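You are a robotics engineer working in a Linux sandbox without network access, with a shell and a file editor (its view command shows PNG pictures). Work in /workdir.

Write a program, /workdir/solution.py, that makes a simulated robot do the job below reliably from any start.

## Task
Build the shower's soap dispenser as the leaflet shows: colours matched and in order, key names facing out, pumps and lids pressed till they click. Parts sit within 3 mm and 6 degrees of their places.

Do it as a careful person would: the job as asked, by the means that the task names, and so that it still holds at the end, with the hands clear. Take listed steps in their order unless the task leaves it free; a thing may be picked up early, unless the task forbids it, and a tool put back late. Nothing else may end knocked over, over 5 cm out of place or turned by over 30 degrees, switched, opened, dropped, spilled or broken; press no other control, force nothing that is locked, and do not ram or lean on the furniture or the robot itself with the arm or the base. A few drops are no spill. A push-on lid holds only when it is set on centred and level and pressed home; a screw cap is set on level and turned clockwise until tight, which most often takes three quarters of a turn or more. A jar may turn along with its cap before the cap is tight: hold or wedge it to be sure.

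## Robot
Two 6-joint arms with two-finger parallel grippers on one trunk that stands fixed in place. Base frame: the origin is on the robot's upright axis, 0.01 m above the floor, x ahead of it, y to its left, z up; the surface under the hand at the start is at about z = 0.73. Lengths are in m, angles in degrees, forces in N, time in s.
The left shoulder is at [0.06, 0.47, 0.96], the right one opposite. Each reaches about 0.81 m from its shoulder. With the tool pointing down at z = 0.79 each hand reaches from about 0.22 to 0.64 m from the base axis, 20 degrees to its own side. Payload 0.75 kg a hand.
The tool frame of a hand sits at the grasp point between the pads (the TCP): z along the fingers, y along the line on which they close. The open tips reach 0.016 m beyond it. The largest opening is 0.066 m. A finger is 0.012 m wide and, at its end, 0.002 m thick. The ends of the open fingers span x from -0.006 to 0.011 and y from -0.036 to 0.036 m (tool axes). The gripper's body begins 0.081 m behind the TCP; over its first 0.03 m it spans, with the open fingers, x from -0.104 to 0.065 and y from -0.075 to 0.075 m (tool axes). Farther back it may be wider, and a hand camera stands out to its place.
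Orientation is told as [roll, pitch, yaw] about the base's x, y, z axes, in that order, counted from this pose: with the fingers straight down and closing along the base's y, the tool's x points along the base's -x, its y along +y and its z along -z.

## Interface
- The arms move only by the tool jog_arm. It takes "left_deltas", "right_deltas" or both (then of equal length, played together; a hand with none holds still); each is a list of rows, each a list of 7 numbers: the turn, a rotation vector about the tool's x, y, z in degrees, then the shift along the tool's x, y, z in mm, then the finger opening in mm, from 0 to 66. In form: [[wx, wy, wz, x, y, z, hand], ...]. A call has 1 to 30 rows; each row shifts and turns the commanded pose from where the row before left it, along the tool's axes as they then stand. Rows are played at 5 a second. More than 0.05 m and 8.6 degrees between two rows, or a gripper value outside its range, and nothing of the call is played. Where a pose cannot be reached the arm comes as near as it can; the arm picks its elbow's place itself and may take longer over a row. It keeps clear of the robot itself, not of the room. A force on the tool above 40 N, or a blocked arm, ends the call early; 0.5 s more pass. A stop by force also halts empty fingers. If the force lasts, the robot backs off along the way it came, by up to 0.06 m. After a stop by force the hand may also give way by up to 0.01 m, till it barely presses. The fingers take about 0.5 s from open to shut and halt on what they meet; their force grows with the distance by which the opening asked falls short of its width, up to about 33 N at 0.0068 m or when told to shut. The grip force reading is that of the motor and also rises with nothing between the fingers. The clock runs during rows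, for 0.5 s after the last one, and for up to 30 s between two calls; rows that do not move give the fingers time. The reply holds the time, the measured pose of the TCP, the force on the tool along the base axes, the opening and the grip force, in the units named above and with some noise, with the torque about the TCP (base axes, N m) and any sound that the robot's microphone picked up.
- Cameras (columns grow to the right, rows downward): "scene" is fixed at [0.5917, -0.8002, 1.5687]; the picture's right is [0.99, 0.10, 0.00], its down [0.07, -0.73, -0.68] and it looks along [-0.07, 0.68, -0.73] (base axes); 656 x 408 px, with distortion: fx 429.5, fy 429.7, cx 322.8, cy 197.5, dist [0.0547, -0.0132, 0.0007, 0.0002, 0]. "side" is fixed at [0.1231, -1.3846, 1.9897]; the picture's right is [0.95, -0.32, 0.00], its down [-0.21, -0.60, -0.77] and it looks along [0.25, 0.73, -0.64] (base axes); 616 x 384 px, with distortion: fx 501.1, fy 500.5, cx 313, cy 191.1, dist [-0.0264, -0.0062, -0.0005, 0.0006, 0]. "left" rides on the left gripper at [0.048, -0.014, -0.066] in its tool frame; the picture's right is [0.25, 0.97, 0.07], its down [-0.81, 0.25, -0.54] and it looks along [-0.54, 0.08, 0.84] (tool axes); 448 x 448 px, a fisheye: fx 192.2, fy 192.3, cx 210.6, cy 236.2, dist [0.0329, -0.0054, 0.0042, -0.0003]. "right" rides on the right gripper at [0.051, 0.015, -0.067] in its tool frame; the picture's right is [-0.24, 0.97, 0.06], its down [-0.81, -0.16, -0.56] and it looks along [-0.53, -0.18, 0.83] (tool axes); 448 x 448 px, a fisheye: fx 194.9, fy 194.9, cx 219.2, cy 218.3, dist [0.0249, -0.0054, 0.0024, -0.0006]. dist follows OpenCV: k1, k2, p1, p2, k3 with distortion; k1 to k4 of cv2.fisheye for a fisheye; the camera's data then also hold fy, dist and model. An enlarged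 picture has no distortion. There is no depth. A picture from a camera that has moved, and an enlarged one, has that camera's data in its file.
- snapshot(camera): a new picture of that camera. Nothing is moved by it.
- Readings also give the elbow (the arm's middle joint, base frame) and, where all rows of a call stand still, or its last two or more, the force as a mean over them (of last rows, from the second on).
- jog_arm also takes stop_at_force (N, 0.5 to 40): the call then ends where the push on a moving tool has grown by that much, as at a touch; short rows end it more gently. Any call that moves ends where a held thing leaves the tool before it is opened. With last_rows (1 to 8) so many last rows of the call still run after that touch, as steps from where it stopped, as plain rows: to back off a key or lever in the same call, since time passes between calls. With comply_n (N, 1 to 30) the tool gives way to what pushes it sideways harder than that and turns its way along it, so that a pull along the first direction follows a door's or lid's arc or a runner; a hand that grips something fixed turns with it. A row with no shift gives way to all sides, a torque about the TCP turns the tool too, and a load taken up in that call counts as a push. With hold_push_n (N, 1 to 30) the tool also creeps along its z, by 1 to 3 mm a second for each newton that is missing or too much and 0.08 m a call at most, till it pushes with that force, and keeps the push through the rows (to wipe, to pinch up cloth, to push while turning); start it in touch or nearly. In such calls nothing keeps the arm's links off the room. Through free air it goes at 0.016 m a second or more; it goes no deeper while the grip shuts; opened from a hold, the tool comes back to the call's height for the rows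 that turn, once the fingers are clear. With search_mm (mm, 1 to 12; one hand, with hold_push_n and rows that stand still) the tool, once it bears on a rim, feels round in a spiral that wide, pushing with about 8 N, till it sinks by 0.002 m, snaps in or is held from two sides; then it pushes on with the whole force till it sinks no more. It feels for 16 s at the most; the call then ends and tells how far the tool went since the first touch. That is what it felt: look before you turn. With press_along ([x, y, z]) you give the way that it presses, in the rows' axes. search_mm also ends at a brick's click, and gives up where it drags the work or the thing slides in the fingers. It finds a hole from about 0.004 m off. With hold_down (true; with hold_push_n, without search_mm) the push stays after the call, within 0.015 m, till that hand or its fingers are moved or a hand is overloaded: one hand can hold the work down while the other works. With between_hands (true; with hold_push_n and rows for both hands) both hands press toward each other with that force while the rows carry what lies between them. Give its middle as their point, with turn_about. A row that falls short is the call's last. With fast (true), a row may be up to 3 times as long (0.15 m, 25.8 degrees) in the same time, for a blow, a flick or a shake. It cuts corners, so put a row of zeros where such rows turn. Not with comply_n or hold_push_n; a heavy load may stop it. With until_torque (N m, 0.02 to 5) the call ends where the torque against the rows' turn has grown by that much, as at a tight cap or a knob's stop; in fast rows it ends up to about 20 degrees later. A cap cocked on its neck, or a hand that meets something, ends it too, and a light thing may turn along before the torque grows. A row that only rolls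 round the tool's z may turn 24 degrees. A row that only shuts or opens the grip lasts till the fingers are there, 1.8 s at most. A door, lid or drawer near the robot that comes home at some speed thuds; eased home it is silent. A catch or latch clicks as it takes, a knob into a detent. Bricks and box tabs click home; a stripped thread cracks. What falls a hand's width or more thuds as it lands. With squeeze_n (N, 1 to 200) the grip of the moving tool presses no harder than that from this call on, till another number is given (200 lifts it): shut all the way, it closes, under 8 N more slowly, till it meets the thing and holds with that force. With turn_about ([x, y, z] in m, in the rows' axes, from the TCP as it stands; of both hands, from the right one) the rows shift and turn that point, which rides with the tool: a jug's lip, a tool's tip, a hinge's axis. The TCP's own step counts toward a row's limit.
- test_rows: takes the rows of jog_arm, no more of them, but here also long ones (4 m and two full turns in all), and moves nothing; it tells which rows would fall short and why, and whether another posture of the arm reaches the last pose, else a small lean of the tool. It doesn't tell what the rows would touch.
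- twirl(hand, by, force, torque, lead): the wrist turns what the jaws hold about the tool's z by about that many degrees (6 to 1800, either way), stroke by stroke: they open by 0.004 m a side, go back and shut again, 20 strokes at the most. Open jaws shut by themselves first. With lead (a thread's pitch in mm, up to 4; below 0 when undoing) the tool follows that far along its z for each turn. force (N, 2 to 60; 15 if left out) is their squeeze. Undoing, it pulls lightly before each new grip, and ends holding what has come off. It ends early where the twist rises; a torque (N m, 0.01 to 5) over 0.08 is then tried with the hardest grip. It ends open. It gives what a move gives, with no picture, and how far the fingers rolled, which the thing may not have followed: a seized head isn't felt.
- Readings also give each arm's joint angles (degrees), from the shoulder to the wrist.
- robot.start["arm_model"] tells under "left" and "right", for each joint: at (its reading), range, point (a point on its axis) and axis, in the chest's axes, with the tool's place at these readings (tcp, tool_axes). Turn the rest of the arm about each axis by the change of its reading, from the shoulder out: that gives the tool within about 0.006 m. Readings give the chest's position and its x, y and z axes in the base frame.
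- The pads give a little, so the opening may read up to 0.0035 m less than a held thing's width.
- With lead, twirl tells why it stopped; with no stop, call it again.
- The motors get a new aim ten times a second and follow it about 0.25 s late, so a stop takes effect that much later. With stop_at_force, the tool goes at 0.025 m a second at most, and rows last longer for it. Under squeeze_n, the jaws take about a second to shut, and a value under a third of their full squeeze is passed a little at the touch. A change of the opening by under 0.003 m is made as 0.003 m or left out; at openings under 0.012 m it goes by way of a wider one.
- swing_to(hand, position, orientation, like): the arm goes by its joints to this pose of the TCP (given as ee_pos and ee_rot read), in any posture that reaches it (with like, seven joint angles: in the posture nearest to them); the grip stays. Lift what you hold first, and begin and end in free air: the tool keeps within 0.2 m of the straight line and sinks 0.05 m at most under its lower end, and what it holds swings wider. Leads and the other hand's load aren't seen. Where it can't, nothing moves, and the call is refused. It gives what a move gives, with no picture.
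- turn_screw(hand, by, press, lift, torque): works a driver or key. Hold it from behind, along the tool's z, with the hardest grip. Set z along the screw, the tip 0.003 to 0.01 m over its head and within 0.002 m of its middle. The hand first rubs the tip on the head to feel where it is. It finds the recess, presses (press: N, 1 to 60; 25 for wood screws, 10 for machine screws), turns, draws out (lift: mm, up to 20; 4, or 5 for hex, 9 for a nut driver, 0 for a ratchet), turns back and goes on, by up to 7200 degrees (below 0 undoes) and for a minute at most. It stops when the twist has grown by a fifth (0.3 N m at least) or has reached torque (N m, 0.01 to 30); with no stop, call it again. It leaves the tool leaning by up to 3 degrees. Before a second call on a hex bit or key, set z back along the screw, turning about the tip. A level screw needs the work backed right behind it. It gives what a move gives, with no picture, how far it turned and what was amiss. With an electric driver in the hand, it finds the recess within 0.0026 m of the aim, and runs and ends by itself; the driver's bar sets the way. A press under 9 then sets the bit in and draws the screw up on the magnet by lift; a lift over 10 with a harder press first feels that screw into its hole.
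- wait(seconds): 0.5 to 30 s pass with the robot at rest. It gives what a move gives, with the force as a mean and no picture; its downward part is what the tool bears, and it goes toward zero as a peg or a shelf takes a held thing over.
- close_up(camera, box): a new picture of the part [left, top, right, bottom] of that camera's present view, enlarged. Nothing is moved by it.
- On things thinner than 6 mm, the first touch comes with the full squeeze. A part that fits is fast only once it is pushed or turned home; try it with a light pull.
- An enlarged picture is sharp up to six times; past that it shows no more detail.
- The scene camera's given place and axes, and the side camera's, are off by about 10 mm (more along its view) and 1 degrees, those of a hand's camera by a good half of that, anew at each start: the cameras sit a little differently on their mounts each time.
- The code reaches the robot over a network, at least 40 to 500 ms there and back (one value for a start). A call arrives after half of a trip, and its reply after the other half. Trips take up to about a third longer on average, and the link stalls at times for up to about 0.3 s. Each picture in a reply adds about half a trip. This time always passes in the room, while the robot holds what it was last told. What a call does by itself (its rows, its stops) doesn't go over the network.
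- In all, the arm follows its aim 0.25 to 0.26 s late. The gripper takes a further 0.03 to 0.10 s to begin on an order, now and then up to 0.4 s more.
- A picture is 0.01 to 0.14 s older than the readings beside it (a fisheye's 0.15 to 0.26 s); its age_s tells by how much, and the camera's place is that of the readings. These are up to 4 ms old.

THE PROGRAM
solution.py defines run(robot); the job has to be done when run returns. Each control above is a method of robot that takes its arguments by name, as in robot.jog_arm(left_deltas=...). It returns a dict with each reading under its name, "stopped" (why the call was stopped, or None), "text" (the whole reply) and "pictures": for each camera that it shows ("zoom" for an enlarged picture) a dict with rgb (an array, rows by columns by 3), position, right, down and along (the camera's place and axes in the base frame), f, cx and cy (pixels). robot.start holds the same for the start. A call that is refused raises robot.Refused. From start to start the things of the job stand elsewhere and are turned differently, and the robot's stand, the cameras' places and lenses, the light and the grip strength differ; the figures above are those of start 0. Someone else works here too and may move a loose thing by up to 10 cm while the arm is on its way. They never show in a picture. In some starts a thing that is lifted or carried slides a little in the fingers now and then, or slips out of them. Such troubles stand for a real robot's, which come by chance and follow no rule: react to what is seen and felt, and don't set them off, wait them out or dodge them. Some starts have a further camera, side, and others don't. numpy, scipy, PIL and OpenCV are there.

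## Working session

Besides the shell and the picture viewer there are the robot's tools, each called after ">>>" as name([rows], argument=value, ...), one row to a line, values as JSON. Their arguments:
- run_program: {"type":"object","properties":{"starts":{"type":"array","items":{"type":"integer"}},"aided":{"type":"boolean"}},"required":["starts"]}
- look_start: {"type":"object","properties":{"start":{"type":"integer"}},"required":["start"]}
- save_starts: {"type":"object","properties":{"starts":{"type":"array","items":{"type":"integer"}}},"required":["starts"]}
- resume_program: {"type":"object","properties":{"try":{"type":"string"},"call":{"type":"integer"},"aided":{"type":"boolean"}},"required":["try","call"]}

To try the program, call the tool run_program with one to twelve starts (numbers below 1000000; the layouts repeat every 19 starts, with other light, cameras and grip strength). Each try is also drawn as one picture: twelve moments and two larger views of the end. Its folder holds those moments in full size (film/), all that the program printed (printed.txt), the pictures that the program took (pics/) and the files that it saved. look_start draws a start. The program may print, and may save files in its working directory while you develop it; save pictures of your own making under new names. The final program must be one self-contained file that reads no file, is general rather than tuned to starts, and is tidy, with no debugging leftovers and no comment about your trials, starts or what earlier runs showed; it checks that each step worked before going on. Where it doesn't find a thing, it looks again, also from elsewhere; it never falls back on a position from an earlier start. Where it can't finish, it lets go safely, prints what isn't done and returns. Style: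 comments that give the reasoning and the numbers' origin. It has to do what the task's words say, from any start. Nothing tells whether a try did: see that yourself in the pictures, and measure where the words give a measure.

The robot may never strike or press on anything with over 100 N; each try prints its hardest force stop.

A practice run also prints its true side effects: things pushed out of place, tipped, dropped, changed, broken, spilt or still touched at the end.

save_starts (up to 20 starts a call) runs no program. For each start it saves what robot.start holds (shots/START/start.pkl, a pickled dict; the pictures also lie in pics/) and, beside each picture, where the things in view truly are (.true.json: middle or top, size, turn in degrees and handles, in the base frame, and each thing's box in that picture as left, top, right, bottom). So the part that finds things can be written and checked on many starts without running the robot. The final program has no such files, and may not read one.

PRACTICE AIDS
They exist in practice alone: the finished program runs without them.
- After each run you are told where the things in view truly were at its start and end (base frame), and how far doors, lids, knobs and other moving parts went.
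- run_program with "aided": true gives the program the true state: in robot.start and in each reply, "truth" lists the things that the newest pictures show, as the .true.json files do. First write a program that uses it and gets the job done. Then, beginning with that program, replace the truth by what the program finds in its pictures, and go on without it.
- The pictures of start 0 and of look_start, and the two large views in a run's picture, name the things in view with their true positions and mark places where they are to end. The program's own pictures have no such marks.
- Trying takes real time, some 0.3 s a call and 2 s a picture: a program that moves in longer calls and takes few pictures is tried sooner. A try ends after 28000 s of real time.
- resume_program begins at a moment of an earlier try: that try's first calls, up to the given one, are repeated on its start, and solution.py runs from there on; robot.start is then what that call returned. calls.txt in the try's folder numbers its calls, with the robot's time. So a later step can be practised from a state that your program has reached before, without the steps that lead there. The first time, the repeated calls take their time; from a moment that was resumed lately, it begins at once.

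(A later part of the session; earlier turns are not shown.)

```bash
cd /workdir && cat src/k_hand.py src/l_job.py
```

```text
# ---------------------------------------------------------------- picking up and setting down

def relocate(room, part, views):
    """Fit a loose part anew near where it was; returns how well it fits."""
    turns = spin(EZ, np.arange(-2 * part.turnable, 2 * part.turnable + 1) * 6 * DEG)
    poses = shift(part.middle) @ turns @ shift(-part.middle) @ part.pose
    part.believe(sweep(views, part.shape, poses, lattice(12 * MM, MM), MM, room.but(part))[0][1],
                 (0.5, 0.5, 5 * part.turnable), 4)
    sightings = room.sightings(views, [part])
    fit(sightings, [part.place], (12, 6, 3, 0))
    show("loose", views, sightings)  #DEV
    return quality(sightings)


def lose(room, part, words):
    """Give up the belief about a part, so that it is searched for."""
    if part.holder:
        part.holder.held = None
    room.parts.remove(part)
    raise Trouble(f"the {part} {words}")


def check_neighbours(room, arm, part):
    """See that the loose parts round this one have not been moved, since the hand has to pass between them."""
    near = [other for other in room.loose if other is not part and norm(other.middle - part.middle) < 0.2]
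    view = near and room.take(arm.side)
    for other in near:
        if Sighting(view, other, room.things).detail.sum() > 20 and agreement(room, other, [view]) < 0.35:
            views = close_ups(room, other, 0.015)
            if views and refine(room, other, views) < 0.45:
                lose(room, other, "is not where it was")


def pick(room, part, move):
    arm = move.arm
    room.park(room.other(arm))
    arm.opening = min(move.width + SPARE, WIDEST)
    room.travel(arm, arm.solve(lifted(part.pose @ move.grasp, HOVER)))
    check_neighbours(room, arm, part)
    before = part.pose  #DEV
    match = relocate(room, part, [room.take(arm.side, part.hull(0.012))])
    print(part, "found", fmt(difference(before, part.pose)), round(match, 2))  #DEV
    if match < 0.55:
        lose(room, part, "is not where it was")
    tool = part.pose @ move.grasp
    for height, within in ((HOVER, 2 * MM), (15 * MM, 1.5 * MM), (0, MM)):
        arm.reach(lifted(tool, height), within, TIP)
    miss = difference(arm.tool, tool)[3:]
    arm.grip(0)
    print("grip", (miss / MM).round(1), fmt(difference(arm.tool, tool)), round((arm.width - move.width) / MM, 1))  #DEV
    if abs(arm.width + PADS - move.width) > (0.6 * move.width if move.flaw else 3 * MM):
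        let_go(arm, move.width)
        raise Trouble(f"the fingers shut to {arm.width / MM:.0f} mm, which does not fit the {part}")
    # Shutting, the fingers centre the part between them.
    arm.held, part.holder, part.flaw, part.seated = part, arm, move.flaw, False
    part.believe(shift(miss * [1, 0, 1]) @ inverse(move.grasp), *IN_HAND, about=shift(TIP))
    arm.line(rise(HOVER) @ tool)
    if move.flaw:
        find_in_hand(room, part, [room.take(arm.side, part.hull(0.015))] + close_ups(room, part, 0.02, 1, arm.side))


IN_HAND = (2.5, 5, 2.5), 2      # degrees and mm by which a part may sit otherwise between the fingers than planned


def find_in_hand(room, part, views):
    """Search for how a part sits between the fingers, where it may have slid, swung or been twisted straight."""
    tool = part.holder.tool
    turns = [turn(vector * DEG) for vector in room.random.normal(0, 12 if part.flaw else (2, 12, 2), (100, 3))]
    poses = tool @ np.array([frame(matrix, TIP / 2) for matrix in turns]) @ shift(-TIP / 2) @ inverse(tool) @ part.pose
    found = sweep(views, part.shape, poses, lattice(0.012, 1.5 * MM, tool[:3, 0], tool[:3, 2]), 1.5 * MM, room.but(part))
    fitted = []
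    for pose in [part.pose] + [pose for _, pose in found[:6]]:
        part.believe(inverse(tool) @ pose, 6, 3, about=shift(TIP))
        sightings = room.sightings(views, [part])
        fit(sightings, [part.place], (12, 6, 3, 0))
        fitted.append((quality(sightings), part.pose))
    match, pose = max(fitted, key=lambda entry: entry[0])
    part.believe(inverse(tool) @ pose, *IN_HAND, about=shift(TIP))
    print("in hand", np.round([entry[0] for entry in fitted], 2), fmt(difference(fitted[0][1], pose)))  #DEV
    show("hand", views, room.sightings(views, [part]))  #DEV
    return match


def let_go(arm, width):
    """Open the fingers from round a width and lift the hand clear."""
    if arm.held:
        part, pose = arm.held, arm.held.pose
        part.holder = arm.held = None
        part.believe(pose, (2, 2, 2 * part.turnable), 1.5)
    arm.grip(width + SPARE)
    tool = arm.tool
    arm.follow(arm.solve(lifted(tool, np.linspace(0, HOVER, 7)[1:])))


def carry_over(room, part, goal):
    """Bring the held part to above a pose; returns that pose, turned as the part will be set down."""
    arm = part.holder
    tool = Planner(room, part).stances(arm, goal)[1][-1]
    room.park(room.other(arm))
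    room.travel(arm, arm.solve(rise(HOVER) @ tool))
    return tool @ arm.load[1]


def set_down(room, part, goal):
    arm, goal = part.holder, carry_over(room, part, goal)
    find_in_hand(room, part, [room.take(arm.side, part.hull(0.012))])
    arm.reach(rise(5 * MM) @ goal @ inverse(arm.load[1]), 2 * MM)
    lower(arm, goal, -6 * MM, 4)
    let_go(arm, arm.width + PADS)
    views = [room.take(arm.side, part.hull(0.012))]
    if relocate(room, part, views) < 0.55:
        lose(room, part, "did not stay where it was set down")


# ---------------------------------------------------------------- seating a part

def height(part, seat):
    return part.pose[2, 3] - seat[2, 3]


def lower(arm, seat, end, newtons):
    """Lower the held part to a height over a pose, in steps so short that it pushes with about that force at most.

    Returns the height at which it came to rest.
    """
    give = (jacobian(arm.joints)[5] ** 2 / STIFFNESS).sum()     # m per N
    step = max(newtons * give, 2.5 * MM)                        # shorter steps get lost in the joints' friction
    while True:
        before = height(arm.held, seat)
        arm.line(rise(max(before - step, end)) @ seat @ inverse(arm.load[1]), 2 * MM, free=False)
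        now = height(arm.held, seat)
        print("  lower", fmt(difference(seat, arm.held.pose)), arm.force)  #DEV
        if now < end + MM or before - now < 0.3 * step:
            return now


def press(arm, point):
    """Press a point of the tool straight down, ever harder, until it clicks; returns whether it did."""
    start = arm.aim
    # Push fits take up to about 25 N. The joints are springs, so an aim beyond the contact sets the force.
    for newtons in range(8, 33, 4):
        if "snap" not in arm.heard:
            aim = start - newtons * jacobian(arm.joints, point)[5] / STIFFNESS
            arm.command([*np.linspace(arm.aim, aim, 3)[1:], aim, aim])
            print("  press", newtons, arm.force, (carry(arm.tool, point) / MM).round(1), arm.heard)  #DEV
    arm.command(list(np.linspace(arm.aim, arm.aim_for(arm.joints), 5)[1:]))
    return "snap" in arm.heard


def watch(room, part, seat):
    """Bring the free hand's camera to where it sees the part enter its seat, from another side than the other's."""
    arm = part.holder
    with supposing(part, rise(part.kind.entry * MM) @ seat):
        points = part.hull(0.0)[::30]
    joints = arm.solve(rise(part.kind.entry * MM) @ seat @ inverse(arm.load[1]))
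    own = unit((arm.tool_at(joints) @ arm.mount.pose)[:3, 3] - seat[:3, 3])
    room.look_from_best(room.other(arm), points, (0.2, 0.38), lambda rays: norm(np.cross(rays, own)) * norm(rays[:, :2]),
                        arm.balls(joints, arm.width))


def look(room, arm, part, seat):
    """Fit a part near its seat, and both arms' drift, to new pictures that show it with the dispenser."""
    for each in room.arms.values():
        each.forget_drift(each.drift.pose)
    points = np.vstack([part.hull(0.012), Thing(part.shape, seat).hull(0.025)])
    views = [room.take(each.side, points) for each in (arm, room.other(arm))]
    sightings = room.sightings(views, [part])
    around = room.sightings(views, [room.base] + [other for other in room.parts if other.seated and other is not part])
    fit(sightings + around, unknowns(sightings + around), (10, 5, 2.5, 0))
    print("look", fmt(difference(aligned(part, seat), part.pose)), "moved", fmt(part.place.offset), "drift", fmt(arm.drift.offset)[3:], [round(float(quality([s])), 2) for s in sightings], round(quality(around), 2))  #DEV
    show("look", views, sightings + around)  #DEV
    return views, quality(sightings)


def aligned(part, seat):
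    """The seat, turned about its upright to the nearest pose that is as good for this part."""
    now, step = inverse(seat) @ part.pose, part.kind.repeats * DEG
    yaw = np.arctan2(now[1, 0] - now[0, 1], now[0, 0] + now[1, 1])
    return seat @ spin(EZ, yaw if part.kind.round else round(yaw / step) * step)


def mouth(room, part, seat):
    """The seat, shifted to the mouth of the tank that takes the part, since a tank has some play."""
    for tank in room.parts:
        if tank.seated and tank.kind.name == part.kind.on == "tank" and norm((tank.pose - seat)[:2, 3]) < 0.01:
            top = carry(tank.pose, tank.shape.bounds[1] * EZ)
            seat = shift((top - seat[:3, 3]) * [1, 1, 0]) @ seat
    return aligned(part, seat)


def insert(room, part, seat):
    """Steer the held part into its seat by sight; where it lands on the rim, lift it and try again."""
    arm, kind = part.holder, part.kind

    def steer(over, within):
        views, match = look(room, arm, part, seat)
        if match < 0.62 and find_in_hand(room, part, views) < 0.5:
            part.flaw = 1.0
            raise Trouble(f"the {part} does not show clearly between the fingers")
        arm.reach(rise(over * MM) @ mouth(room, part, seat) @ inverse(arm.load[1]), within * MM, arm.load[1][:3, 3])

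    steer(kind.clear + 4, 1.5)
    for attempt in range(15):
        if attempt % 3 == 0:
            steer(kind.clear + 4 if attempt == 0 else kind.entry + 3, 1.5)
        goal = mouth(room, part, seat)
        arm.reach(rise((kind.entry + 1.5) * MM) @ goal @ inverse(arm.load[1]), 0.5 * MM, arm.load[1][:3, 3])
        print("  over", fmt(difference(goal, part.pose)))  #DEV
        if lower(arm, goal, (kind.entry - 6) * MM, 4 + attempt / 3) < (kind.entry - 4) * MM:
            if lower(arm, goal, -2 * MM, 9) < 3 * MM:
                return
        arm.line(rise((kind.entry + 3) * MM) @ goal @ inverse(arm.load[1]), 3 * MM, free=False)
    part.flaw = 1.0
    raise Trouble(f"the {part} does not go into its seat")


def seat_part(room, part, seat):
    arm = part.holder
    watch(room, part, carry_over(room, part, seat))
    arm.heard = ""
    insert(room, part, seat)
    clicked = part.kind.clicks and press(arm, arm.load[1][:3, 3])
    let_go(arm, arm.width + PADS)
    match = look(room, arm, part, seat)[1]
    error = difference(aligned(part, seat), part.pose)
    print("! seated" if 0 else "seated", part, clicked, fmt(error))  #DEV
    if match < 0.55:
        lose(room, part, "does not show in its seat")
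    if norm(error[:3]) > 4.5 * DEG or norm(error[3:]) > 2.6 * MM:
        raise Trouble(f"the {part} sits {norm(error[3:]) / MM:.1f} mm and {norm(error[:3]) / DEG:.0f} degrees off")
    part.believe(part.pose, *(((0.5, 0.5, 0), (0.5, 0.5, 0)) if part.kind.name == "tank" else ()))
    part.seated = True


# ---------------------------------------------------------------- the job

def survey(room):
    """Find the base, calibrate on it, read the leaflet and find all parts."""
    room.park_both()
    room.base = find_base(room)
    sightings, views = calibrate(room)
    views += tour(room) + room.take_all()
    learn_casts(room, views)
    read_leaflet(room, views)
    TableMap(room, views).find_parts(thorough=False)
    search(room, views)
    adjust(room, sightings)
    # What is left to keep clear of: the walls that the table's left end and back stand against.
    room.fence = Thing(Shape().box((-800, -900, 0), (-680, 600, 900)).box((-900, 480, 0), (900, 600, 900)), room.base.pose)


def bring(room, part, seat, aside=False):
    """Move a part to its seat, or one move nearer; aside, to a free spot from which it is easily fetched."""
    move = Planner(room, part).plan(seat, aside)
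    if move and not part.holder:
        pick(room, part, move)
        if move.flaw:
            move = Planner(room, part).plan(seat, aside)
    if not move:
        raise Trouble(f"no way was found to move the {part}")
    (seat_part if move.goal is seat else set_down)(room, part, move.goal)


def open_stations(room, kind):
    return [station for station in ([0] if kind.name == "bar" else [-1, 0, 1])
            if not any(part.seated and part.kind is kind and norm((part.pose - seat_of(room, kind, station))[:3, 3]) < 0.01
                       for part in room.parts)]


def build(room):
    for kind in KINDS:
        while open_stations(room, kind):
            keep(room, room.robot)  #DEV
            part, station = next_pair(room, kind, open_stations(room, kind))
            seat = seat_of(room, kind, station)
            for other in in_the_way(room, part, seat):
                place = room.order.index(other.colour) - 1 if other.colour in SOAPS else 0
                bring(room, other, seat_of(room, other.kind, place), aside=True)
            while not part.seated:
                bring(room, part, seat)
```

```bash
cd /workdir && cat src/a_geom.py src/b_shape.py src/c_view.py
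```

```text
import contextlib
import dataclasses
import functools
import itertools

import cv2
import numpy as np
from scipy.sparse.csgraph import dijkstra
from scipy.spatial import KDTree
from scipy.spatial.distance import cdist
from scipy.spatial.transform import Rotation

MM = 0.001
DEG = np.pi / 180
EX, EY, EZ = np.eye(3)


class Trouble(Exception):
    """A step did not work; the text tells what was seen or felt."""


# ---------------------------------------------------------------- geometry
# A pose is a 4 x 4 matrix. Most of these functions also take stacks of poses.

def turn(vector):
    """Rotation matrix of a rotation vector (radians)."""
    return cv2.Rodrigues(np.array(vector, float))[0]


def turn_vector(matrix):
    return Rotation.from_matrix(matrix[..., :3, :3]).as_rotvec()


def frame(rotation=np.eye(3), place=(0, 0, 0)):
    pose = np.eye(4)
    pose[:3, :3], pose[:3, 3] = rotation, place
    return pose


def shift(places):
    poses = np.tile(np.eye(4), np.shape(places)[:-1] + (1, 1))
    poses[..., :3, 3] = places
    return poses


def rise(heights):
    return shift(np.multiply.outer(heights, EZ))


def spin(axis, angles):
    x, y, z = axis
    cross = np.array([[0, -z, y, 0], [z, 0, -x, 0], [-y, x, 0, 0], [0, 0, 0, 0]])
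    angles = np.asarray(angles)[..., None, None]
    return np.eye(4) + np.sin(angles) * cross + (1 - np.cos(angles)) * (cross @ cross)


def inverse(poses):
    return np.linalg.inv(poses)


def carry(poses, points):
    """Points of a pose's own frame, in the frame that the pose is given in."""
    if np.ndim(points) == 1:
        return poses[..., :3, :3] @ points + poses[..., :3, 3]
    return points @ np.swapaxes(poses[..., :3, :3], -1, -2) + poses[..., None, :3, 3]


def norm(vectors):
    return np.sqrt(np.einsum("...i,...i", vectors, vectors))


def unit(vectors):
    return vectors / (norm(vectors)[..., None] + 1e-12)


def difference(start, end):
    """Turn and shift that lead from one pose to another, in the axes of the first."""
    step = inverse(start) @ end
    return np.concatenate([turn_vector(step), step[..., :3, 3]], axis=-1)


def lattice(reach, step, first=EX, second=EY):
    """Offsets on a square grid in a plane, up to reach from its middle."""
    steps = np.arange(-int(reach / step), int(reach / step) + 1) * step
    offsets = (steps[:, None, None] * first + steps[:, None] * second).reshape(-1, 3)
    return offsets[norm(offsets) <= reach]


class Shape:
    """A rigid thing as edges (to find it in pictures) and solids (to hide and to hit); built in mm."""

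    def __init__(self, spacing=3):
        self.spacing = spacing
        self.points, self.tangents = np.zeros((0, 3)), np.zeros((0, 3))
        self.flanks = np.zeros((0, 5))      # x, y, z, radius, slope: outline points of turned parts
        self.fillets = np.zeros((0, 10))    # point, two face normals, radius: rounded box edges
        self.cones = np.zeros((0, 6))       # x, y, lower radius and z, upper radius and z
        self.boxes = np.zeros((0, 2, 3))    # lower and upper corner

    def steps(self, length):
        count = max(1, int(round(length / self.spacing)))
        return ((np.arange(count) + 0.5) / count)[:, None]

    def add_edge(self, points, tangents):
        self.points = np.vstack([self.points, points * MM])
        self.tangents = np.vstack([self.tangents, np.broadcast_to(tangents, points.shape)])

    def line(self, *corners):
        corners = np.array(corners, float)
        for a, b in zip(corners, corners[1:]):
            self.add_edge(a + self.steps(norm(b - a)) * (b - a), unit(b - a))
        return self

    def rings(self, *rings, x=0, y=0):
        for radius, z in rings:
            angle = 2 * np.pi * self.steps(max(2 * np.pi * radius, 16 * self.spacing))
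            outward = np.cos(angle) * EX + np.sin(angle) * EY
            self.add_edge(radius * outward + (x, y, z), np.cross(EZ, outward))
        return self

    def cone(self, low, high, x=0, y=0, outline=True):
        (r0, z0), (r1, z1) = low, high
        self.cones = np.vstack([self.cones, np.array([x, y, r0, z0, r1, z1]) * MM])
        if outline:
            flank = np.array([x, y, z0, r0, 0]) + self.steps(1.5 * (z1 - z0)) * [0, 0, z1 - z0, r1 - r0, 0]
            self.flanks = np.vstack([self.flanks, flank * MM + [0, 0, 0, 0, (r1 - r0) / (z1 - z0)]])
        return self

    def box(self, low, high, fillet=None):
        corners = np.array([low, high], float)
        inset = 0.3 * (fillet or 0) * np.array([[1], [-1]])     # keeps the solid inside its rounded edges
        self.boxes = np.vstack([self.boxes, (corners + inset)[None] * MM])
        if fillet is not None:
            middle, half = corners.mean(0), (corners[1] - corners[0]) / 2 - fillet
            for axis, p, q in itertools.product(range(3), (-1, 1), (-1, 1)):
                along, a, b = np.roll(np.eye(3), -axis, 0) * [[1], [p], [q]]
                points = middle + half * (a + b + (2 * self.steps(2 * half[axis]) - 1) * along)
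                rest = np.tile(np.r_[a, b, fillet * MM], (len(points), 1))
                self.fillets = np.vstack([self.fillets, np.hstack([points * MM, rest])])
        return self

    def scaled(self, factor):
        shape = Shape()
        shape.points, shape.cones, shape.boxes = self.points * factor, self.cones * factor, self.boxes * factor
        shape.tangents, shape.flanks = self.tangents, self.flanks * ([factor] * 4 + [1])
        shape.fillets = self.fillets * ([factor] * 3 + [1] * 6 + [factor])
        return shape

    def bounds(self):
        """Lower and upper corner of the box round all solids."""
        x, y, r0, z0, r1, z1 = self.cones.T
        r = np.maximum(r0, r1)
        corners = np.vstack([self.boxes.reshape(-1, 3), np.c_[x - r, y - r, z0], np.c_[x + r, y + r, z1]])
        return np.array([corners.min(0), corners.max(0)])

    def rim(self):
        """Points on all its edges."""
        centre, a, b, radius = np.split(self.fillets, [3, 6, 9], axis=1)
        return np.vstack([self.points, centre + radius * a, centre + radius * b])

    def edges(self, eye):
        """Points on the edges and outlines, their directions, and which of them show from eye."""
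        centre, radius, slope = self.flanks[:, :3], self.flanks[:, 3:4], self.flanks[:, 4:]
        to_eye = eye - centre
        cosine = (radius + slope * to_eye[:, 2:]) / (norm(to_eye[:, :2])[:, None] + 1e-9)
        points, tangents, shown = [self.points], [self.tangents], [np.ones(len(self.points), bool)]
        for side in (-1, 1):
            angle = np.arctan2(to_eye[:, 1:2], to_eye[:, :1]) + side * np.arccos(np.clip(cosine, -1, 1))
            outward = np.cos(angle) * EX + np.sin(angle) * EY
            points.append(centre + radius * outward)
            tangents.append(unit(EZ + slope * outward))
            shown.append(abs(cosine[:, 0]) < 0.95)
        centre, a, b, radius = np.split(self.fillets, [3, 6, 9], axis=1)
        facing_a, facing_b = (((eye - centre) * n).sum(1, keepdims=True) for n in (a, b))
        points.append(centre + radius * unit(a * abs(facing_b) + b * abs(facing_a)))
        tangents.append(np.cross(a, b))
        shown.append((facing_a * facing_b)[:, 0] < 0)
        points = np.vstack(points)
        return points, np.vstack(tangents), np.concatenate(shown) & ~self.hides(eye, points, -0.3 * MM)

    def hides(self, eye, points, grow):
        """Whether a solid, grown on all sides, lies between eye and each point."""
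        ray = (points - eye)[:, None] + 1e-12
        hidden = np.zeros(len(points), bool)
        if len(self.boxes):
            a, b = (self.boxes[:, 0] - grow - eye) / ray, (self.boxes[:, 1] + grow - eye) / ray
            hidden |= (np.minimum(a, b).max(2).clip(0) < np.maximum(a, b).min(2).clip(None, 1)).any(1)
        if len(self.cones):
            x, y, r0, z0, r1, z1 = self.cones.T
            dx, dy, dz = np.moveaxis(ray, 2, 0)
            a, b = (z0 - grow - eye[2]) / dz, (z1 + grow - eye[2]) / dz
            near, far = np.minimum(a, b).clip(0), np.maximum(a, b).clip(None, 1)
            slope = (r1 - r0) / (z1 - z0)
            x, y, r, dr = eye[0] - x, eye[1] - y, r0 + grow + slope * (eye[2] - z0), slope * dz
            deepest = (-(x * dx + y * dy - r * dr) / (dx * dx + dy * dy - dr * dr + 1e-15)).clip(near, far)
            for t in (near, far, deepest):
                hidden |= ((near < far) & (np.hypot(x + t * dx, y + t * dy) < r + t * dr)).any(1)
        return hidden

    def distance(self, points):
        """Distance of points from the solids; below zero inside."""
        points = points[..., None, :]
        nearest = np.full(points.shape[:-2], np.inf)
        if len(self.boxes):
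            gap = np.maximum(self.boxes[:, 0] - points, points - self.boxes[:, 1])
            nearest = (norm(gap.clip(0)) + gap.max(-1).clip(None, 0)).min(-1)
        if len(self.cones):
            x, y, r0, z0, r1, z1 = self.cones.T
            out = np.hypot(points[..., 0] - x, points[..., 1] - y) - np.maximum(r0, r1)
            over = np.maximum(z0 - points[..., 2], points[..., 2] - z1)
            gap = np.hypot(out.clip(0), over.clip(0)) + np.maximum(out, over).clip(None, 0)
            nearest = np.minimum(nearest, gap.min(-1))
        return nearest


def fill(low, high, radius=np.inf):
    """Balls (x, y, z, radius) that fill a box; a quarter too large, so that they reach into its corners."""
    low, high = np.array([low, high], float)
    radius = min(radius, *(high - low) / 2)
    rows = [np.linspace(a + radius, b - radius, int(np.ceil((b - a - 2.1 * radius) / (1.6 * radius))) + 1)
            for a, b in zip(low, high)]
    return np.array(list(itertools.product(*rows, [1.25 * radius])))


def carry_balls(poses, balls):
    centres = carry(poses, balls[:, :3])
    return np.concatenate([centres, np.broadcast_to(balls[:, 3:], centres.shape[:-1] + (1,))], axis=-1)


def behind_balls(eye, points, balls):
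    """For each point: whether one of the balls lies between eye and it."""
    centres, hidden = balls[:, :3] - eye, []
    least = np.sqrt((norm(centres) ** 2 - balls[:, 3] ** 2).clip(0))
    for rays in np.array_split(points - eye, len(points) // 1000 + 1):
        along = unit(rays) @ centres.T
        hidden.append(((along > least) & (along < norm(rays)[:, None])).any(1))
    return np.concatenate(hidden)


class Unknown:
    """A pose that is to be found: what was believed beforehand, how far off that may be, and its best value."""

    def __init__(self, pose, degrees, millimetres, size=0):
        self.prior, self.pose, self.offset = pose, pose, np.zeros(7)
        self.allow(degrees, millimetres, size)

    def allow(self, degrees, millimetres, size=0):
        self.spread = np.r_[np.ones(3) * degrees * DEG, np.ones(3) * millimetres * MM, size]

    def move(self, step):
        self.offset = self.offset + step
        self.pose = self.prior @ frame(turn(self.offset[:3]) * (1 + self.offset[6]), self.offset[3:6])


def product(chain):
    """The pose at the end of a chain of poses and Unknowns."""
    return functools.reduce(np.matmul, [getattr(link, "pose", link) for link in chain], np.eye(4))


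class Thing:
    """A shape at a place: in the room, or in the tool frame of the arm that holds it."""

    def __init__(self, shape, pose, degrees=0, millimetres=0):
        self.shape, self.holder = shape, None
        self.believe(pose, degrees, millimetres)

    def believe(self, pose, degrees=0, millimetres=0, size=0, about=None):
        """Take this as its pose; the spreads hold in the frame `about`, by default upright at its middle."""
        about = shift(carry(pose, self.shape.bounds.mean(0))) if about is None else about
        self.place, self.rest = Unknown(about, degrees, millimetres, size), inverse(about) @ pose

    @property
    def chain(self):
        return (self.holder.chain if self.holder else []) + [self.place, self.rest]

    @property
    def pose(self):
        return product(self.chain)

    @property
    def middle(self):
        return carry(self.pose, self.shape.bounds.mean(0))

    @property
    def radius(self):
        return norm(np.ptp(self.shape.bounds, axis=0)) / 2

    def corners(self, margin=0.0):
        return carry(self.pose, np.array(list(itertools.product(*(self.shape.bounds + [[-margin], [margin]]).T))))

    def hull(self, margin):
        """Points that lie a margin round it."""
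        return carry(self.pose, (self.shape.rim[::2, None] + margin * np.r_[np.eye(3), -np.eye(3)]).reshape(-1, 3))


# ---------------------------------------------------------------- pictures

class View:
    """One picture with its lens; chain leads from the room to the camera, and balls stand for the robot."""

    def __init__(self, picture, camera=None, chain=None, balls=np.zeros((0, 4))):
        self.rgb = np.ascontiguousarray(picture["rgb"])
        self.size = np.array(self.rgb.shape[1::-1])
        self.focal = np.array([picture["f"], picture.get("fy", picture["f"])], float)
        self.centre = np.array([picture["cx"], picture["cy"]], float)
        self.fisheye = picture.get("model") == "fisheye"
        self.dist = np.r_[picture.get("dist", []), np.zeros(5)][:5]
        axes = np.column_stack([picture[name] for name in ("right", "down", "along")])
        self.chain = chain or [frame(turn(turn_vector(axes)), picture["position"])]
        self.camera, self.balls = camera, balls

    @property
    def pose(self):
        return product(self.chain)

    @property
    def eye(self):
        return self.pose[:3, 3]

    def project(self, points):
        """Pixels of points that are given in the camera's frame."""
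        xy, z = points[..., :2], points[..., 2:]
        if self.fisheye:
            radius = norm(xy)[..., None] + 1e-12
            angle = np.arctan2(radius, z)
            xy = xy / radius * angle * np.polyval(np.r_[self.dist[3::-1], 1], angle.clip(0, 1.5) ** 2)
        else:
            k1, k2, p1, p2, k3 = self.dist
            xy = xy / z.clip(1e-6)
            r2 = (xy ** 2).sum(-1, keepdims=True).clip(0, 2)
            xy = xy * (np.polyval([k3, k2, k1, 1], r2) + 2 * xy.clip(-2, 2) @ [[p2], [p1]]) + r2 * [p2, p1]
        return xy * self.focal + self.centre

    def pixels(self, points):
        return self.project(carry(inverse(self.pose), points))

    def inside(self, pixels, border=2):
        inside = ((pixels >= border) & (pixels <= self.size - 1 - border)).all(-1)
        # A fisheye's image circle ends 1.14 focal lengths from its centre.
        return inside & (norm((pixels - self.centre) / self.focal) < 1.1) if self.fisheye else inside

    def box_round(self, points):
        """The box whose enlargement just holds the points, at seven times at most; None if none is in view."""
        points = carry(inverse(self.pose), points[self.inside(self.pixels(points))])
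        if not len(points):
            return None
        flat = points[:, :2] / points[:, 2:]
        low, high, whole = flat.min(0), flat.max(0), self.size / self.focal
        half = whole / 2 * max(*(high - low) / whole, 1 / 7)
        # The enlargement is the undistorted rectangle round the box's corners.
        corners = self.project(np.c_[(low + high) / 2 + half * [[-1, -1], [1, -1], [-1, 1], [1, 1]], np.ones(4)])
        low, high = np.sort(corners, axis=0)[1:3]
        low = low.clip(0, self.size - 24)
        return np.r_[low, high.clip(low + 24, self.size)].round().astype(int).tolist()

    def shows(self, points, things=()):
        """Which points are in the picture and hidden neither by the robot nor by one of the things."""
        eye, shown = self.eye, self.inside(self.pixels(points))
        shown[shown] = ~behind_balls(eye, points[shown], self.balls)
        for thing in things:
            near = shown & behind_balls(eye, 2 * points - eye, np.r_[thing.middle, thing.radius][None])
            if near.any():
                local = inverse(thing.pose)
                shown[near] = ~thing.shape.hides(carry(local, eye), carry(local, points[near]), 0.7 * MM)
        return shown

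    @functools.lru_cache(maxsize=30)
    def edge_maps(self, level):
        """How clearly an edge runs near each pixel of the picture halved `level` times, for eight directions."""
        image, stride = self.rgb.astype(np.float32), 2 ** min(level, 2)
        for _ in range(level - 2):
            image = cv2.pyrDown(image)
        gx, gy = (cv2.Scharr(cv2.GaussianBlur(image, (0, 0), 0.7), -1, *axis) / 32 for axis in ((1, 0), (0, 1)))
        normals = spin(EZ, np.arange(8) * np.pi / 8)[:, :2, 0].tolist()
        maps = np.dstack([edge_score(gx * nx + gy * ny, gx * ny - gy * nx) for nx, ny in normals])
        maps = cv2.GaussianBlur(cv2.dilate(maps, np.ones((stride | 1,) * 2)), (0, 0), 0.2 + 0.35 * stride)
        return np.pad(np.uint8(255 * maps[stride:-stride:stride, stride:-stride:stride]), ((1, 1), (1, 1), (0, 0)))

    @functools.lru_cache(maxsize=8)
    def smooth(self):
        return cv2.GaussianBlur(self.rgb.astype(np.float32), (0, 0), 0.7)


def edge_score(across, along):
    """0..1 for an edge with these colour gradients; half at 4 grey levels a pixel, which is above the grain."""
    strength = np.sqrt(np.maximum((norm(across) ** 2 - 4 * norm(along) ** 2) / 3 - 1, 0))
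    return strength / (strength + 4)


class Sighting:
    """A thing in a view: ties the poses in both chains to the edges that the picture shows."""

    def __init__(self, view, thing, others=()):
        self.view, self.shape, self.chain = view, thing.shape, thing.chain
        self.others = [other for other in others if other is not thing]
        self.outline()

    def in_camera(self):
        return inverse(self.view.pose) @ product(self.chain)

    def outline(self):
        """Choose the model's edge points that should show, with their pixels and normals."""
        pose = self.in_camera()
        eye = inverse(pose)[:3, 3]
        points, tangents, facing = self.shape.edges(eye)
        points, tangents = points[facing], tangents[facing]
        pixels = self.view.project(carry(pose, points))
        step = self.view.project(carry(pose, points + tangents * MM)) - pixels
        per_mm = self.view.focal[0] * MM / norm(points - eye)
        shown = (norm(step) > 0.25 * per_mm) & self.view.shows(carry(product(self.chain), points), self.others)
        self.points, self.pixels, self.share = points[shown], pixels[shown], shown.sum() / max(len(shown), 1)
        self.normals = unit(step[shown]) @ [[0, 1], [-1, 0]]
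        # An edge is found to 0.4 pixels, and the models are true to 0.2 mm.
        self.noise, self.detail = np.hypot(0.4, 0.2 * per_mm[shown]), (per_mm[shown] / 2).clip(0, 1)

    def flow(self):
        """How each point's pixel moves with the room's x, y and z."""
        points = carry(product(self.chain), self.points)[:, None] + 1e-5 * np.eye(4, 3)
        pixels = self.view.pixels(points.reshape(-1, 3)).reshape(-1, 4, 2)
        return (pixels[:, :3] - pixels[:, 3:]) / 1e-5

    def sweep(self, offsets, step):
        """How many of the points would lie on an edge, with the thing shifted by each offset (step apart)."""
        if not len(self.points):
            return np.zeros(len(offsets))
        flow = self.flow()
        level = int(np.clip(np.log2(norm(flow).max(1).mean() * step) + 0.3, 0, 4))
        maps = self.view.edge_maps(level)
        pixels = np.round((self.pixels[:, None] + offsets @ flow) / 2 ** level).astype(int)
        directions = np.round(np.arctan2(*self.normals.T[::-1]) * 8 / np.pi).astype(int) % 8
        return maps[pixels[..., 1].clip(0, maps.shape[0] - 1), pixels[..., 0].clip(0, maps.shape[1] - 1),
                    directions[:, None]].sum(0) / 255

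    def search(self, reach):
        """Collect the picture's edges along each point's normal."""
        self.outline()
        self.offsets, self.scores = np.zeros((2, len(self.points), 1))
        if len(self.points):
            steps = np.arange(-int(reach) - 2, int(reach) + 3)
            track = self.pixels[:, None] + steps[:, None] * self.normals[:, None]
            sideways = self.normals[:, None] @ [[0, 1], [-1, 0]]
            left, middle, right = (cv2.remap(self.view.smooth(), np.float32(track + side * sideways), None,
                                             cv2.INTER_CUBIC, borderMode=cv2.BORDER_REPLICATE) for side in (-1, 0, 1))
            levels = (left + middle + right) / 3
            across = (levels[:, 2:] - levels[:, :-2]) / 2
            score, height = edge_score(across, cv2.blur(right - left, (3, 1))[:, 1:-1] / 2), norm(across)
            before, peak, after = height[:, :-2], height[:, 1:-1], height[:, 2:]
            self.scores = score[:, 1:-1] * (peak > before) * (peak >= after)
            self.offsets = steps[2:-2] + ((after - before) / (2 * (2 * peak - before - after).clip(1e-6))).clip(-1, 1)

    def misfit(self, slack):
        """Each point's distance in pixels from its likeliest edge, and that match's weight."""
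        moved = self.view.project(carry(self.in_camera(), self.points)) - self.pixels
        errors = (moved * self.normals).sum(1)[:, None] - self.offsets
        weights = self.scores * np.exp(-0.5 * (errors / np.maximum(slack, 2 * self.noise)[:, None]) ** 2)
        best = np.arange(len(errors)), weights.argmax(1)
        return errors[best], weights[best]

    def slopes(self, free):
        """How each point's error changes with each free pose: with its turn, shift and size, per spread."""
        points, pull = carry(product(self.chain), self.points), (self.flow() * self.normals[:, None]).sum(2)
        slopes = {}
        for sign, chain in ((1, self.chain), (-1, self.view.chain)):
            for i, link in enumerate(chain):
                if isinstance(link, Unknown) and link in free:
                    pose = product(chain[:i]) @ link.prior @ shift(link.offset[3:6])
                    lever, local = carry(inverse(pose), points), sign * pull @ pose[:3, :3]
                    slope = np.c_[np.cross(lever, local), local, (lever * local).sum(1)] * link.spread
                    slopes[link] = slopes.get(link, 0) + slope
        return slopes


def fit(sightings, free, slacks=(5, 2.5, 0)):
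    """Move the free poses till the models' edges lie on the pictures'; slacks are the pixels of play in each round."""
    slots = {unknown: np.arange(7 * i, 7 * i + 7) for i, unknown in enumerate(dict.fromkeys(free))}
    for slack in slacks if slots else ():
        for sighting in sightings:
            sighting.search(2.5 * slack + 4)
        for _ in range(4):
            matrix = np.eye(7 * len(slots))
            vector = np.concatenate([unknown.offset / (unknown.spread + 1e-12) for unknown in slots])
            for sighting in sightings:
                slopes = len(sighting.points) and sighting.slopes(slots)
                if slopes:
                    errors, weights = sighting.misfit(slack)
                    # Neighbouring points err alike, so six of them count as one.
                    weights = weights / sighting.noise ** 2 / 6
                    slot, slope = np.concatenate([slots[u] for u in slopes]), np.hstack(list(slopes.values()))
                    matrix[np.ix_(slot, slot)] += slope.T * weights @ slope
                    vector[slot] += slope.T @ (weights * errors)
            step = -np.linalg.solve(matrix, vector)
            for unknown, slot in slots.items():
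                unknown.move(step[slot] * unknown.spread)


def quality(sightings):
    """Share of the expected edge points that lie on an edge. Coarse views count less; few points prove little."""
    return sum((s.misfit(0)[1] > 0.2) @ s.detail for s in sightings) / (sum(s.detail.sum() for s in sightings) + 10)


def sweep(views, shape, poses, offsets, step, others=()):
    """For each of the poses, its best shifted copy with a score; the best first."""
    found = []
    for pose in poses:
        sightings = [Sighting(view, Thing(shape, pose), others) for view in views]
        scores = sum(s.sweep(offsets, step) for s in sightings) / (sum(len(s.points) for s in sightings) + 20)
        found.append((scores.max(), shift(offsets[scores.argmax()]) @ pose))
    return sorted(found, key=lambda entry: -entry[0])
```

```bash
cd /workdir && cat src/d_parts.py src/e_kin.py src/f_arm.py
```

```text
# ---------------------------------------------------------------- the dispenser's parts
# Sizes in mm, measured in enlarged pictures. All parts share one scale, which is found at the start.
# Each part's frame is under its middle as it sits in the dispenser: x to the right, y to the back, z up.
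DECK, PITCH = 49.6, 76.26


def base_shape():
    shape = Shape(5).box((-138, -59.1, 0), (138, 43, 5.7), 1.9).box((-128.8, 28.5, 5.7), (128.8, 34.2, 69), 1.9)
    shape.box((-128.8, -51.9, 35.2), (128.8, 28.5, DECK)).box((-128.8, -33, 5.7), (128.8, 28.5, 37))
    shape.line((-128.8, 28.5, DECK), (-128.8, -51.9, DECK), (128.8, -51.9, DECK), (128.8, 28.5, DECK))
    shape.line((-128.8, -51.9, 35.2), (128.8, -51.9, 35.2))
    for x in (-PITCH, 0, PITCH):
        slot = [(x - 19.2, -46.4, DECK), (x + 19.2, -46.4, DECK), (x + 19.2, -30.7, DECK), (x - 19.2, -30.7, DECK)]
        shape.rings((12.5, DECK), x=x).line(*slot, slot[0])
    for x in (-120.1, 120.1):
        shape.cone((6.5, DECK), (6.5, 182.2), x=x).cone((3.75, 182.2), (3.75, 198.3), x=x)
        shape.cone((3.75, 198.3), (2.3, 201.3), x=x).rings((6.5, 182.2), (2.3, 201.3), x=x)
    return shape


def leaflet_shape():
    """The card, upright and facing -y; the solid takes in the flap that props it."""
    shape = Shape(12).box((-207, 0.5, 0), (207, 250, 298))
    return shape.line((-207, 0, 0), (207, 0, 0), (207, 0, 298), (-207, 0, 298), (-207, 0, 0))


def turned(spacing, *sections):
    """A turned part from its sections, each a run of (radius, z) corners."""
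    shape = Shape(spacing)
    for section in sections:
        for low, high in zip(section, section[1:]):
            shape.cone(low, high)
    return shape


def part_shapes():
    pump = turned(2.5, [(11.1, 0), (12.4, 1.3), (12.4, 17)], [(19.05, 17), (19.05, 37.1), (18.2, 38)],
                  [(13.3, 38), (13.3, 49.5)])
    pump.rings((11.1, 0), (12.4, 1.3), (12.4, 17), (19.05, 17), (19.05, 22.7), (19.05, 26.6), (19.05, 37.1),
               (18.2, 38), (13.3, 38), (13.3, 49.5), (8.9, 49.5))
    valve = turned(2, [(7.3, 0), (7.3, 9.3)], [(11.4, 9.3), (11.4, 11.2)], [(6.4, 11.2), (6.4, 22), (4.7, 24.5)])
    valve.rings((7.2, 0), (11.4, 9.3), (11.4, 11.2), (6.4, 11.2), (4.7, 24.5))
    key = Shape(2.5).box((-23.8, -9.55, 9.8), (23.8, 9.55, 37.8), 2.85).box((-19.15, -7.3, 0), (19.15, 7.3, 11), 0)
    tank = turned(4, [(24.8, 0), (24.8, 90.6)])
    tank.rings((22.4, 90.6), *[(24.8, z) for z in (0, 11.4, 32.1, 51.2, 70.3, 90.6)])
    strainer = turned(3, [(17.1, 0), (20.4, 21)], [(24.3, 21), (24.3, 23.85)], [(6.1, 23.85), (6.1, 35.3), (5.1, 36.7)])
    strainer.rings((17.1, 0), (24.3, 21), (24.3, 23.85), (19.4, 23.85), (6.1, 35.3), (5.1, 36.7))
    lid = turned(3, [(27.9, 0), (27.9, 27.7), (26.8, 28.8)]).rings((27.9, 0), (27.9, 27.7), (26.8, 28.8))
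    bar = Shape(5).box((-108, -9.7, 0), (108, 9.7, 13.4), 0.7)
    for x in (-120.1, 120.1):
        bar.cone((12.9, 0), (12.9, 13.4), x=x).rings((12.9, 0), (12.9, 13.4), (4.5, 0), (4.5, 13.4), x=x)
    return dict(pump=pump, valve=valve, key=key, tank=tank, strainer=strainer, lid=lid, bar=bar)


SOAPS = ("green", "orange", "purple")


@dataclasses.dataclass(eq=False)
class Kind:
    name: str
    colours: tuple
    on: str             # what carries it
    seat: tuple         # y and z of its place on the base
    entry: float        # how far above its place it meets the narrow part of its seat
    clear: float        # how far above its place it is free of its seat
    holds: list         # where to grip: height, width, axis of closing, and how far short of the fingertips
    tumbles: tuple      # the turns about its x, in degrees, in which it can lie on a table; the usual one first
    repeats: int = 10   # the turn about its z, in degrees, that leaves it the same
    clicks: bool = False

    @property
    def round(self):
        return self.repeats < 180


# In the order of the leaflet's steps.
KINDS = (
    Kind("pump", ("grey",), "base", (0, 33.1), 17, 17, [(29, 38.1, EY, 8), (24.75, 49.5, EZ, 13)], (90, 0, 180),
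         clicks=True),
    Kind("valve", ("blue",), "pump", (0, 73.3), 9.3, 9.3, [(19, 12.8, EY, 4)], (0, 66, 118)),
    Kind("key", SOAPS, "base", (-38.55, 40), 9.6, 9.6, [(26, 18.9, EY, 11), (26, 47.6, EX, 11)], (0, 90, 180, 270), 360),
    Kind("tank", SOAPS, "pump", (0, 71.4), 11.5, 26, [(68, 49.6, EY, 14)], (0, 90)),
    Kind("strainer", ("grey",), "tank", (0, 140.7), 10, 21, [(31.7, 12.2, EY, 4)], (0, 71, 146)),
    Kind("lid", SOAPS, "tank", (0, 151), 13.5, 26, [(17, 55.8, EY, 12)], (0, 90, 180), clicks=True),
    Kind("bar", ("grey",), "base", (0, 182.2), 19, 19, [(9, 19.4, EY, 4)], (0, 90), 180))


class Part(Thing):
    flaw = 0.0      # above zero while it is held in a grip that only serves for carrying

    def __init__(self, kind, colour, shape, pose):
        super().__init__(shape, pose)
        self.kind, self.colour, self.seated, self.views = kind, colour, False, []

    @property
    def turnable(self):
        """Whether a turn about the upright would show."""
        return not self.kind.round or abs(self.pose[2, 2]) < 0.98

    def __str__(self):
        return f"{self.colour} {self.kind.name}"


def resting_poses(kind, shape, tumbles, step):
    """The part lying with its middle over a table's origin, in these tumbles and turned in steps of degrees."""
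    poses = []
    for tumble in tumbles:
        pose = spin(EX, tumble * DEG) @ shift(-shape.bounds.mean(0))
        outermost = shape.points if kind.round else np.array(list(itertools.product(*shape.bounds.T)))
        yaws = np.arange(0, 360 if tumble % 180 else 1 if kind.round else 180, step)    # till its outline repeats
        poses.extend(spin(EZ, yaws * DEG) @ rise(-carry(pose, outermost)[:, 2].min()) @ pose)
    return np.array(poses)


# ---------------------------------------------------------------- the arms' geometry
# Waist, shoulder, elbow, forearm roll, wrist, tool roll: each joint's axis and the link that follows
# it along z, from robot.start["arm_model"]. Shoulder and elbow read CRANK off these straight links.
AXES = (EZ, EY, EY, EZ, EY, EZ)
LINKS = (0, 0.30586, 0.3, 0, 0, 0.19975)
CRANK = np.array([0, 11.23, -11.23, 0, 0, 0]) * DEG


def link_poses(joints):
    """The pose of each link's far end, seen from the shoulder; the last one is the tool's."""
    poses = [np.eye(4)]
    for axis, length, angles in zip(AXES, LINKS, np.moveaxis(joints, -1, 0)):
        poses.append(poses[-1] @ spin(axis, angles) @ frame(place=EZ * length))
    return poses[1:]


def joints_for(tools):
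    """Joint angles for tool poses, with the elbow up; out of reach the elbow comes out straight."""
    _, upper, fore, _, _, hand = LINKS
    x, y, z = np.moveaxis(carry(tools, -hand * EZ), -1, 0)
    elbow = np.arccos(np.clip((x * x + y * y + z * z - upper ** 2 - fore ** 2) / (2 * upper * fore), -1, 1))
    waist = np.arctan2(y, x)
    shoulder = np.arctan2(np.hypot(x, y), z) - np.arctan2(fore * np.sin(elbow), upper + fore * np.cos(elbow))
    rest = spin(EY, -shoulder - elbow) @ spin(EZ, -waist) @ tools
    return np.stack([waist, shoulder, elbow, np.arctan2(rest[..., 1, 2], rest[..., 0, 2]),
                     np.arccos(rest[..., 2, 2].clip(-1, 1)), np.arctan2(rest[..., 2, 1], -rest[..., 2, 0])], axis=-1)


def jacobian(joints, point=np.zeros(3)):
    """How the tool turns (rows 0 to 2) and a point of it moves (rows 3 to 5) with each joint."""
    poses = link_poses(joints)
    axes = [pose[:3, :3] @ axis for pose, axis in zip(poses, AXES)]
    pivots = [np.zeros(3)] + [pose[:3, 3] for pose in poses[:-1]]
    return np.hstack([axes, np.cross(axes, carry(poses[-1], point) - pivots)]).T


def finger_balls():
    """A finger: a triangle that tapers to its tip; y counts from the gripping face (mm, from outlines)."""
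    stations = np.array([(-81, -20, 20, 8, 28), (-50, -25, 26, 8, 27), (-20, -16, 18, 4, 19), (0, -9, 13, 0, 9),
                         (16, -3, 8, 0, 3)])
    balls = []
    for z in (-72, -58, -45, -32, -21, -12, -5, 1, 6, 9.5, 12.5, 14.5):
        left, right, inner, outer = (np.interp(z, stations[:, 0], column) for column in stations.T[1:])
        half = (outer - inner) / 2
        balls.append(fill((left, inner, z - half), (right, outer, z + half)))
    return np.vstack(balls) * MM


FINGER = finger_balls()
# Rail, motor, the block on top of the hand with its bracket, and the wrist, in the tool frame (mm).
HAND = np.vstack([fill((-40, -76, -108), (33, 76, -80)), fill((-40, -26, -150), (28, 26, -104)),
                  fill((-114, -23, -139), (-64, 23, -94), 14), fill((-70, -16, -137), (-36, 16, -108)),
                  fill((-28, -28, -228), (28, 28, -135))]) * MM
LIMB = fill((-32, -32, -330), (32, 32, 0)) * MM
TIP = np.array([2.5, 0, 16]) * MM       # the middle between the fingertips
WIDEST = 66 * MM
PADS = 1.6 * MM                         # a grip reads this much under the width of what it holds


# ---------------------------------------------------------------- moving an arm

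FINGERS_DOWN = np.diag([-1.0, 1, -1])
STIFFNESS = np.array([43, 265, 227, 78, 37, 10.4])      # N m per radian that a joint is held off its aim


def play(joints):
    """How far each joint's aim lies from the joint against sag, and how much farther against friction.

    Both were measured by moving the joints to and fro; they grow with the weight (N m) that they bear.
    """
    elbow = 3.75 * np.sin(joints[1] + joints[2])
    shoulder = elbow + 5.9 * np.sin(joints[1])
    sag = np.array([0, -0.2 - 0.145 * shoulder, -0.2 * elbow, 0, 0.13, 0])
    friction = np.array([0.27, 0.25 + 0.07 * shoulder, 0.5, 0.17, 0.16, 0.2])
    return sag * DEG, friction * DEG


class Arm:
    """One arm with its camera. Joints and poses are the true ones: the readings with their errors taken out."""

    def __init__(self, robot, side):
        self.robot, self.side, self.heard = robot, side, ""
        self.mirror = np.array([-1, 1, 1, -1, 1, -1] if side == "left" else [1] * 6)
        self.shoulder = shift(np.add(robot.start["arm_model"][side]["point"][1], robot.start["chest position"]).round(3))
        self.read(robot.start)
        # The readings' errors stay the same through a start: the arm's stand, the joints' zeros and the
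        # camera's mount. What these leave unexplained at one place is the drift.
        self.stand = Unknown(self.shoulder, 1, 4)
        self.zeros = [Unknown(np.eye(4), axis * 3, 0) for axis in AXES]
        told = inverse(self.shoulder @ link_poses(self.reading)[-1]) @ View(robot.start["pictures"][side]).pose
        self.mount = Unknown(told, 0.5, 4)
        self.forget_drift()
        self.aim, self.aim_known = self.reading, False      # the joints that were last commanded
        self.leaning = np.zeros(6)                          # the way that each joint last moved
        self.trim = np.zeros(6)                             # what play() was last seen to miss
        self.opening, self.held = WIDEST, None

    def forget_drift(self, likely=np.eye(4)):
        self.drift = Unknown(likely, 0.15, 0.7)

    def read(self, reply):
        """Take in a reply. Joints read to 0.1 degrees only, so the finer tool position refines them."""
        def value(name):
            return np.array(reply[f"{self.side}_{name}"], float)
        joints = np.delete(value("joint angles"), 2) * self.mirror * DEG + CRANK
        tool = self.shoulder @ link_poses(joints)[-1]
        axes = Rotation.from_euler("xyz", value("ee_rot") * DEG).as_matrix() @ FINGERS_DOWN
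        error = np.r_[turn_vector(axes @ tool[:3, :3].T), value("ee_pos") - tool[:3, 3], np.zeros(6)]
        noise = np.array([0.04 * DEG] * 3 + [0.1 * MM] * 3 + [0.04 * DEG] * 6)
        slopes = np.vstack([jacobian(joints), np.eye(6)])
        self.reading = joints + np.linalg.lstsq(slopes / noise[:, None], error / noise, rcond=None)[0]
        self.width, self.force, self.text = float(value("grip_width")), value("wrist_force"), reply["text"]
        self.heard += "".join(line for line in self.text.splitlines() if line.startswith("heard"))
        [print("TEXT", line) for line in self.text.splitlines() if line and not line.startswith(("left", "right", "chest", "clock"))]  #DEV

    @property
    def offsets(self):
        return np.array([zero.offset[:3] @ axis for zero, axis in zip(self.zeros, AXES)])

    @property
    def joints(self):
        return self.reading + self.offsets

    @property
    def chain(self):
        links = zip(map(spin, AXES, self.reading), self.zeros, rise(LINKS))
        return [self.stand, *itertools.chain(*links), self.drift]

    @property
    def tool(self):
        return self.tool_at(self.joints)

    def tool_at(self, joints):
        return self.stand.pose @ link_poses(joints)[-1] @ self.drift.pose

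    def solve(self, tools):
        return joints_for(inverse(self.stand.pose) @ tools @ inverse(self.drift.pose))

    def margin(self, joints):
        """Degrees left to the joints' ends, where a straight elbow or wrist (they steer badly) counts as an end."""
        low, high = np.array([[-110, -60, 12, -170, 10, -170], [110, 80.7, 150, 170, 123, 170]])
        readings = (joints - self.offsets) / DEG
        return np.minimum(readings - low, high - readings).min(-1)

    def balls(self, joints, opening, load=None, camera=True):
        """The arm as balls in the room; load is a shape with its pose in the tool frame."""
        finger = FINGER + [0, opening / 2, 0, 0]
        hand = [finger, finger * [1, -1, 1, 1], HAND]
        if camera:      # a 16 mm cube behind the lens, on a stalk from the rail
            body = np.r_[carry(self.mount.pose, -9 * MM * EZ), 16 * MM]
            hand.append(np.linspace(body, [30 * MM, body[1], -90 * MM, 10 * MM], 3))
        if load:
            hand.append(carry_balls(load[1], fill(*load[0].bounds)))
        poses = self.stand.pose @ link_poses(joints)
        parts = zip(poses[[5, 2, 1]], (np.vstack(hand), LIMB, LIMB))
        return np.concatenate([carry_balls(pose, balls) for pose, balls in parts], axis=-2)

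    @property
    def load(self):
        return self.held and (self.held.shape, product(self.held.chain[-2:]))

    def command(self, aims, **options):
        """Play one row for each of these aims."""
        if not self.aim_known:
            self.fix_aim()
        poses = link_poses(np.array([self.aim, *aims]))[-1]
        steps = difference(poses[:-1], poses[1:]) / np.repeat([DEG, MM], 3)
        rows = np.c_[steps, np.full(len(steps), self.opening / MM)].round(4).tolist()
        for first in range(0, len(rows), 30):
            reply = self.robot.jog_arm(**{f"{self.side}_deltas": rows[first:first + 30]}, **options)
            self.read(reply)
            self.aim = aims[:first + 30][-1]
            if reply["stopped"] or "out of reach" in self.text:
                self.aim, self.aim_known = self.reading + play(self.reading)[0], False
                raise Trouble(f"the {self.side} arm was stopped: {reply['stopped'] or 'out of reach'}")

    def fix_aim(self):
        """Rows count from the commanded pose, which no reading tells; a swing on the spot sets it."""
        aim = self.reading + play(self.reading)[0]
        tool = self.shoulder @ link_poses(aim)[-1]
        angles = Rotation.from_matrix(tool[:3, :3] @ FINGERS_DOWN).as_euler("xyz") / DEG
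        like = np.insert((aim - CRANK) * self.mirror / DEG, 2, 0)
        self.read(self.robot.swing_to(hand=self.side, position=tool[:3, 3].tolist(), orientation=angles.tolist(),
                                      like=like.tolist()))
        self.aim, self.aim_known = aim, True

    def aim_for(self, joints):
        sag, friction = play(joints)
        return joints - self.offsets + sag + self.leaning * friction + self.trim

    def follow(self, path, free=True):
        """Move through these joints, a row each, with each joint led by its friction.

        In free air, what the arm then misses its goal by is made up for in the next move.
        """
        aims, last = [], self.joints
        for joints in path:
            moving = abs(joints - last) > 0.02 * DEG
            self.leaning = np.where(moving, np.sign(joints - last), self.leaning)
            if not aims:
                aims.append(self.aim_for(last))
            aims.append(self.aim_for(joints))
            last = np.where(moving, joints, last)
        self.command(aims + aims[-1:])      # the still row lets the fisheye's late picture catch up
        if free:
            self.trim = (self.trim + 0.4 * (path[-1] - self.joints)).clip(-DEG, DEG)

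    def line(self, tool, step=8 * MM, free=True):
        """Move the tool straight to a pose nearby, by step a row."""
        start = self.tool
        way = difference(start, tool)
        count = int(max(norm(way[3:]) / step, norm(way[:3]) / (3 * DEG))) + 1
        shares = np.arange(1, count + 1) / count
        path = self.solve(np.array([start @ frame(turn(way[:3] * share), way[3:] * share) for share in shares]))
        if self.margin(path).min() < -5 or abs(np.diff([self.joints, *path], axis=0)).max() > 20 * DEG:
            raise Trouble(f"the {self.side} arm cannot go straight on from here")
        self.follow(path, free)

    def reach(self, tool, within, point=np.zeros(3)):
        """Move straight to a pose and correct till a point of the tool is that near it, or twice that in height.

        The robot follows a commanded turn only to about 0.3 degrees, so that much of it is left alone.
        """
        if norm(difference(self.tool, tool) / np.repeat([3 * DEG, 6 * MM], 3)) > 1:
            self.line(tool)
        for _ in range(6):
            now = self.tool
            miss, twist = carry(tool, point) - carry(now, point), turn_vector(tool @ inverse(now))
            if norm(miss * [1, 1, 0.5]) < within and norm(twist) < 0.8 * DEG:
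                return
            twist *= max(0.0, 1 - 0.3 * DEG / (norm(twist) + 1e-9))
            self.follow([self.solve(frame(turn(twist), carry(tool, point)) @ shift(-carry(now, point)) @ now)])

    def grip(self, opening):
        """Move the fingers, with the joints' aims slack so that the jolt does not set them sliding."""
        self.leaning, self.trim = np.zeros(6), np.zeros(6)
        self.opening = float(np.clip(opening, 0, WIDEST))
        self.command([self.aim_for(self.joints)] * 5)
```

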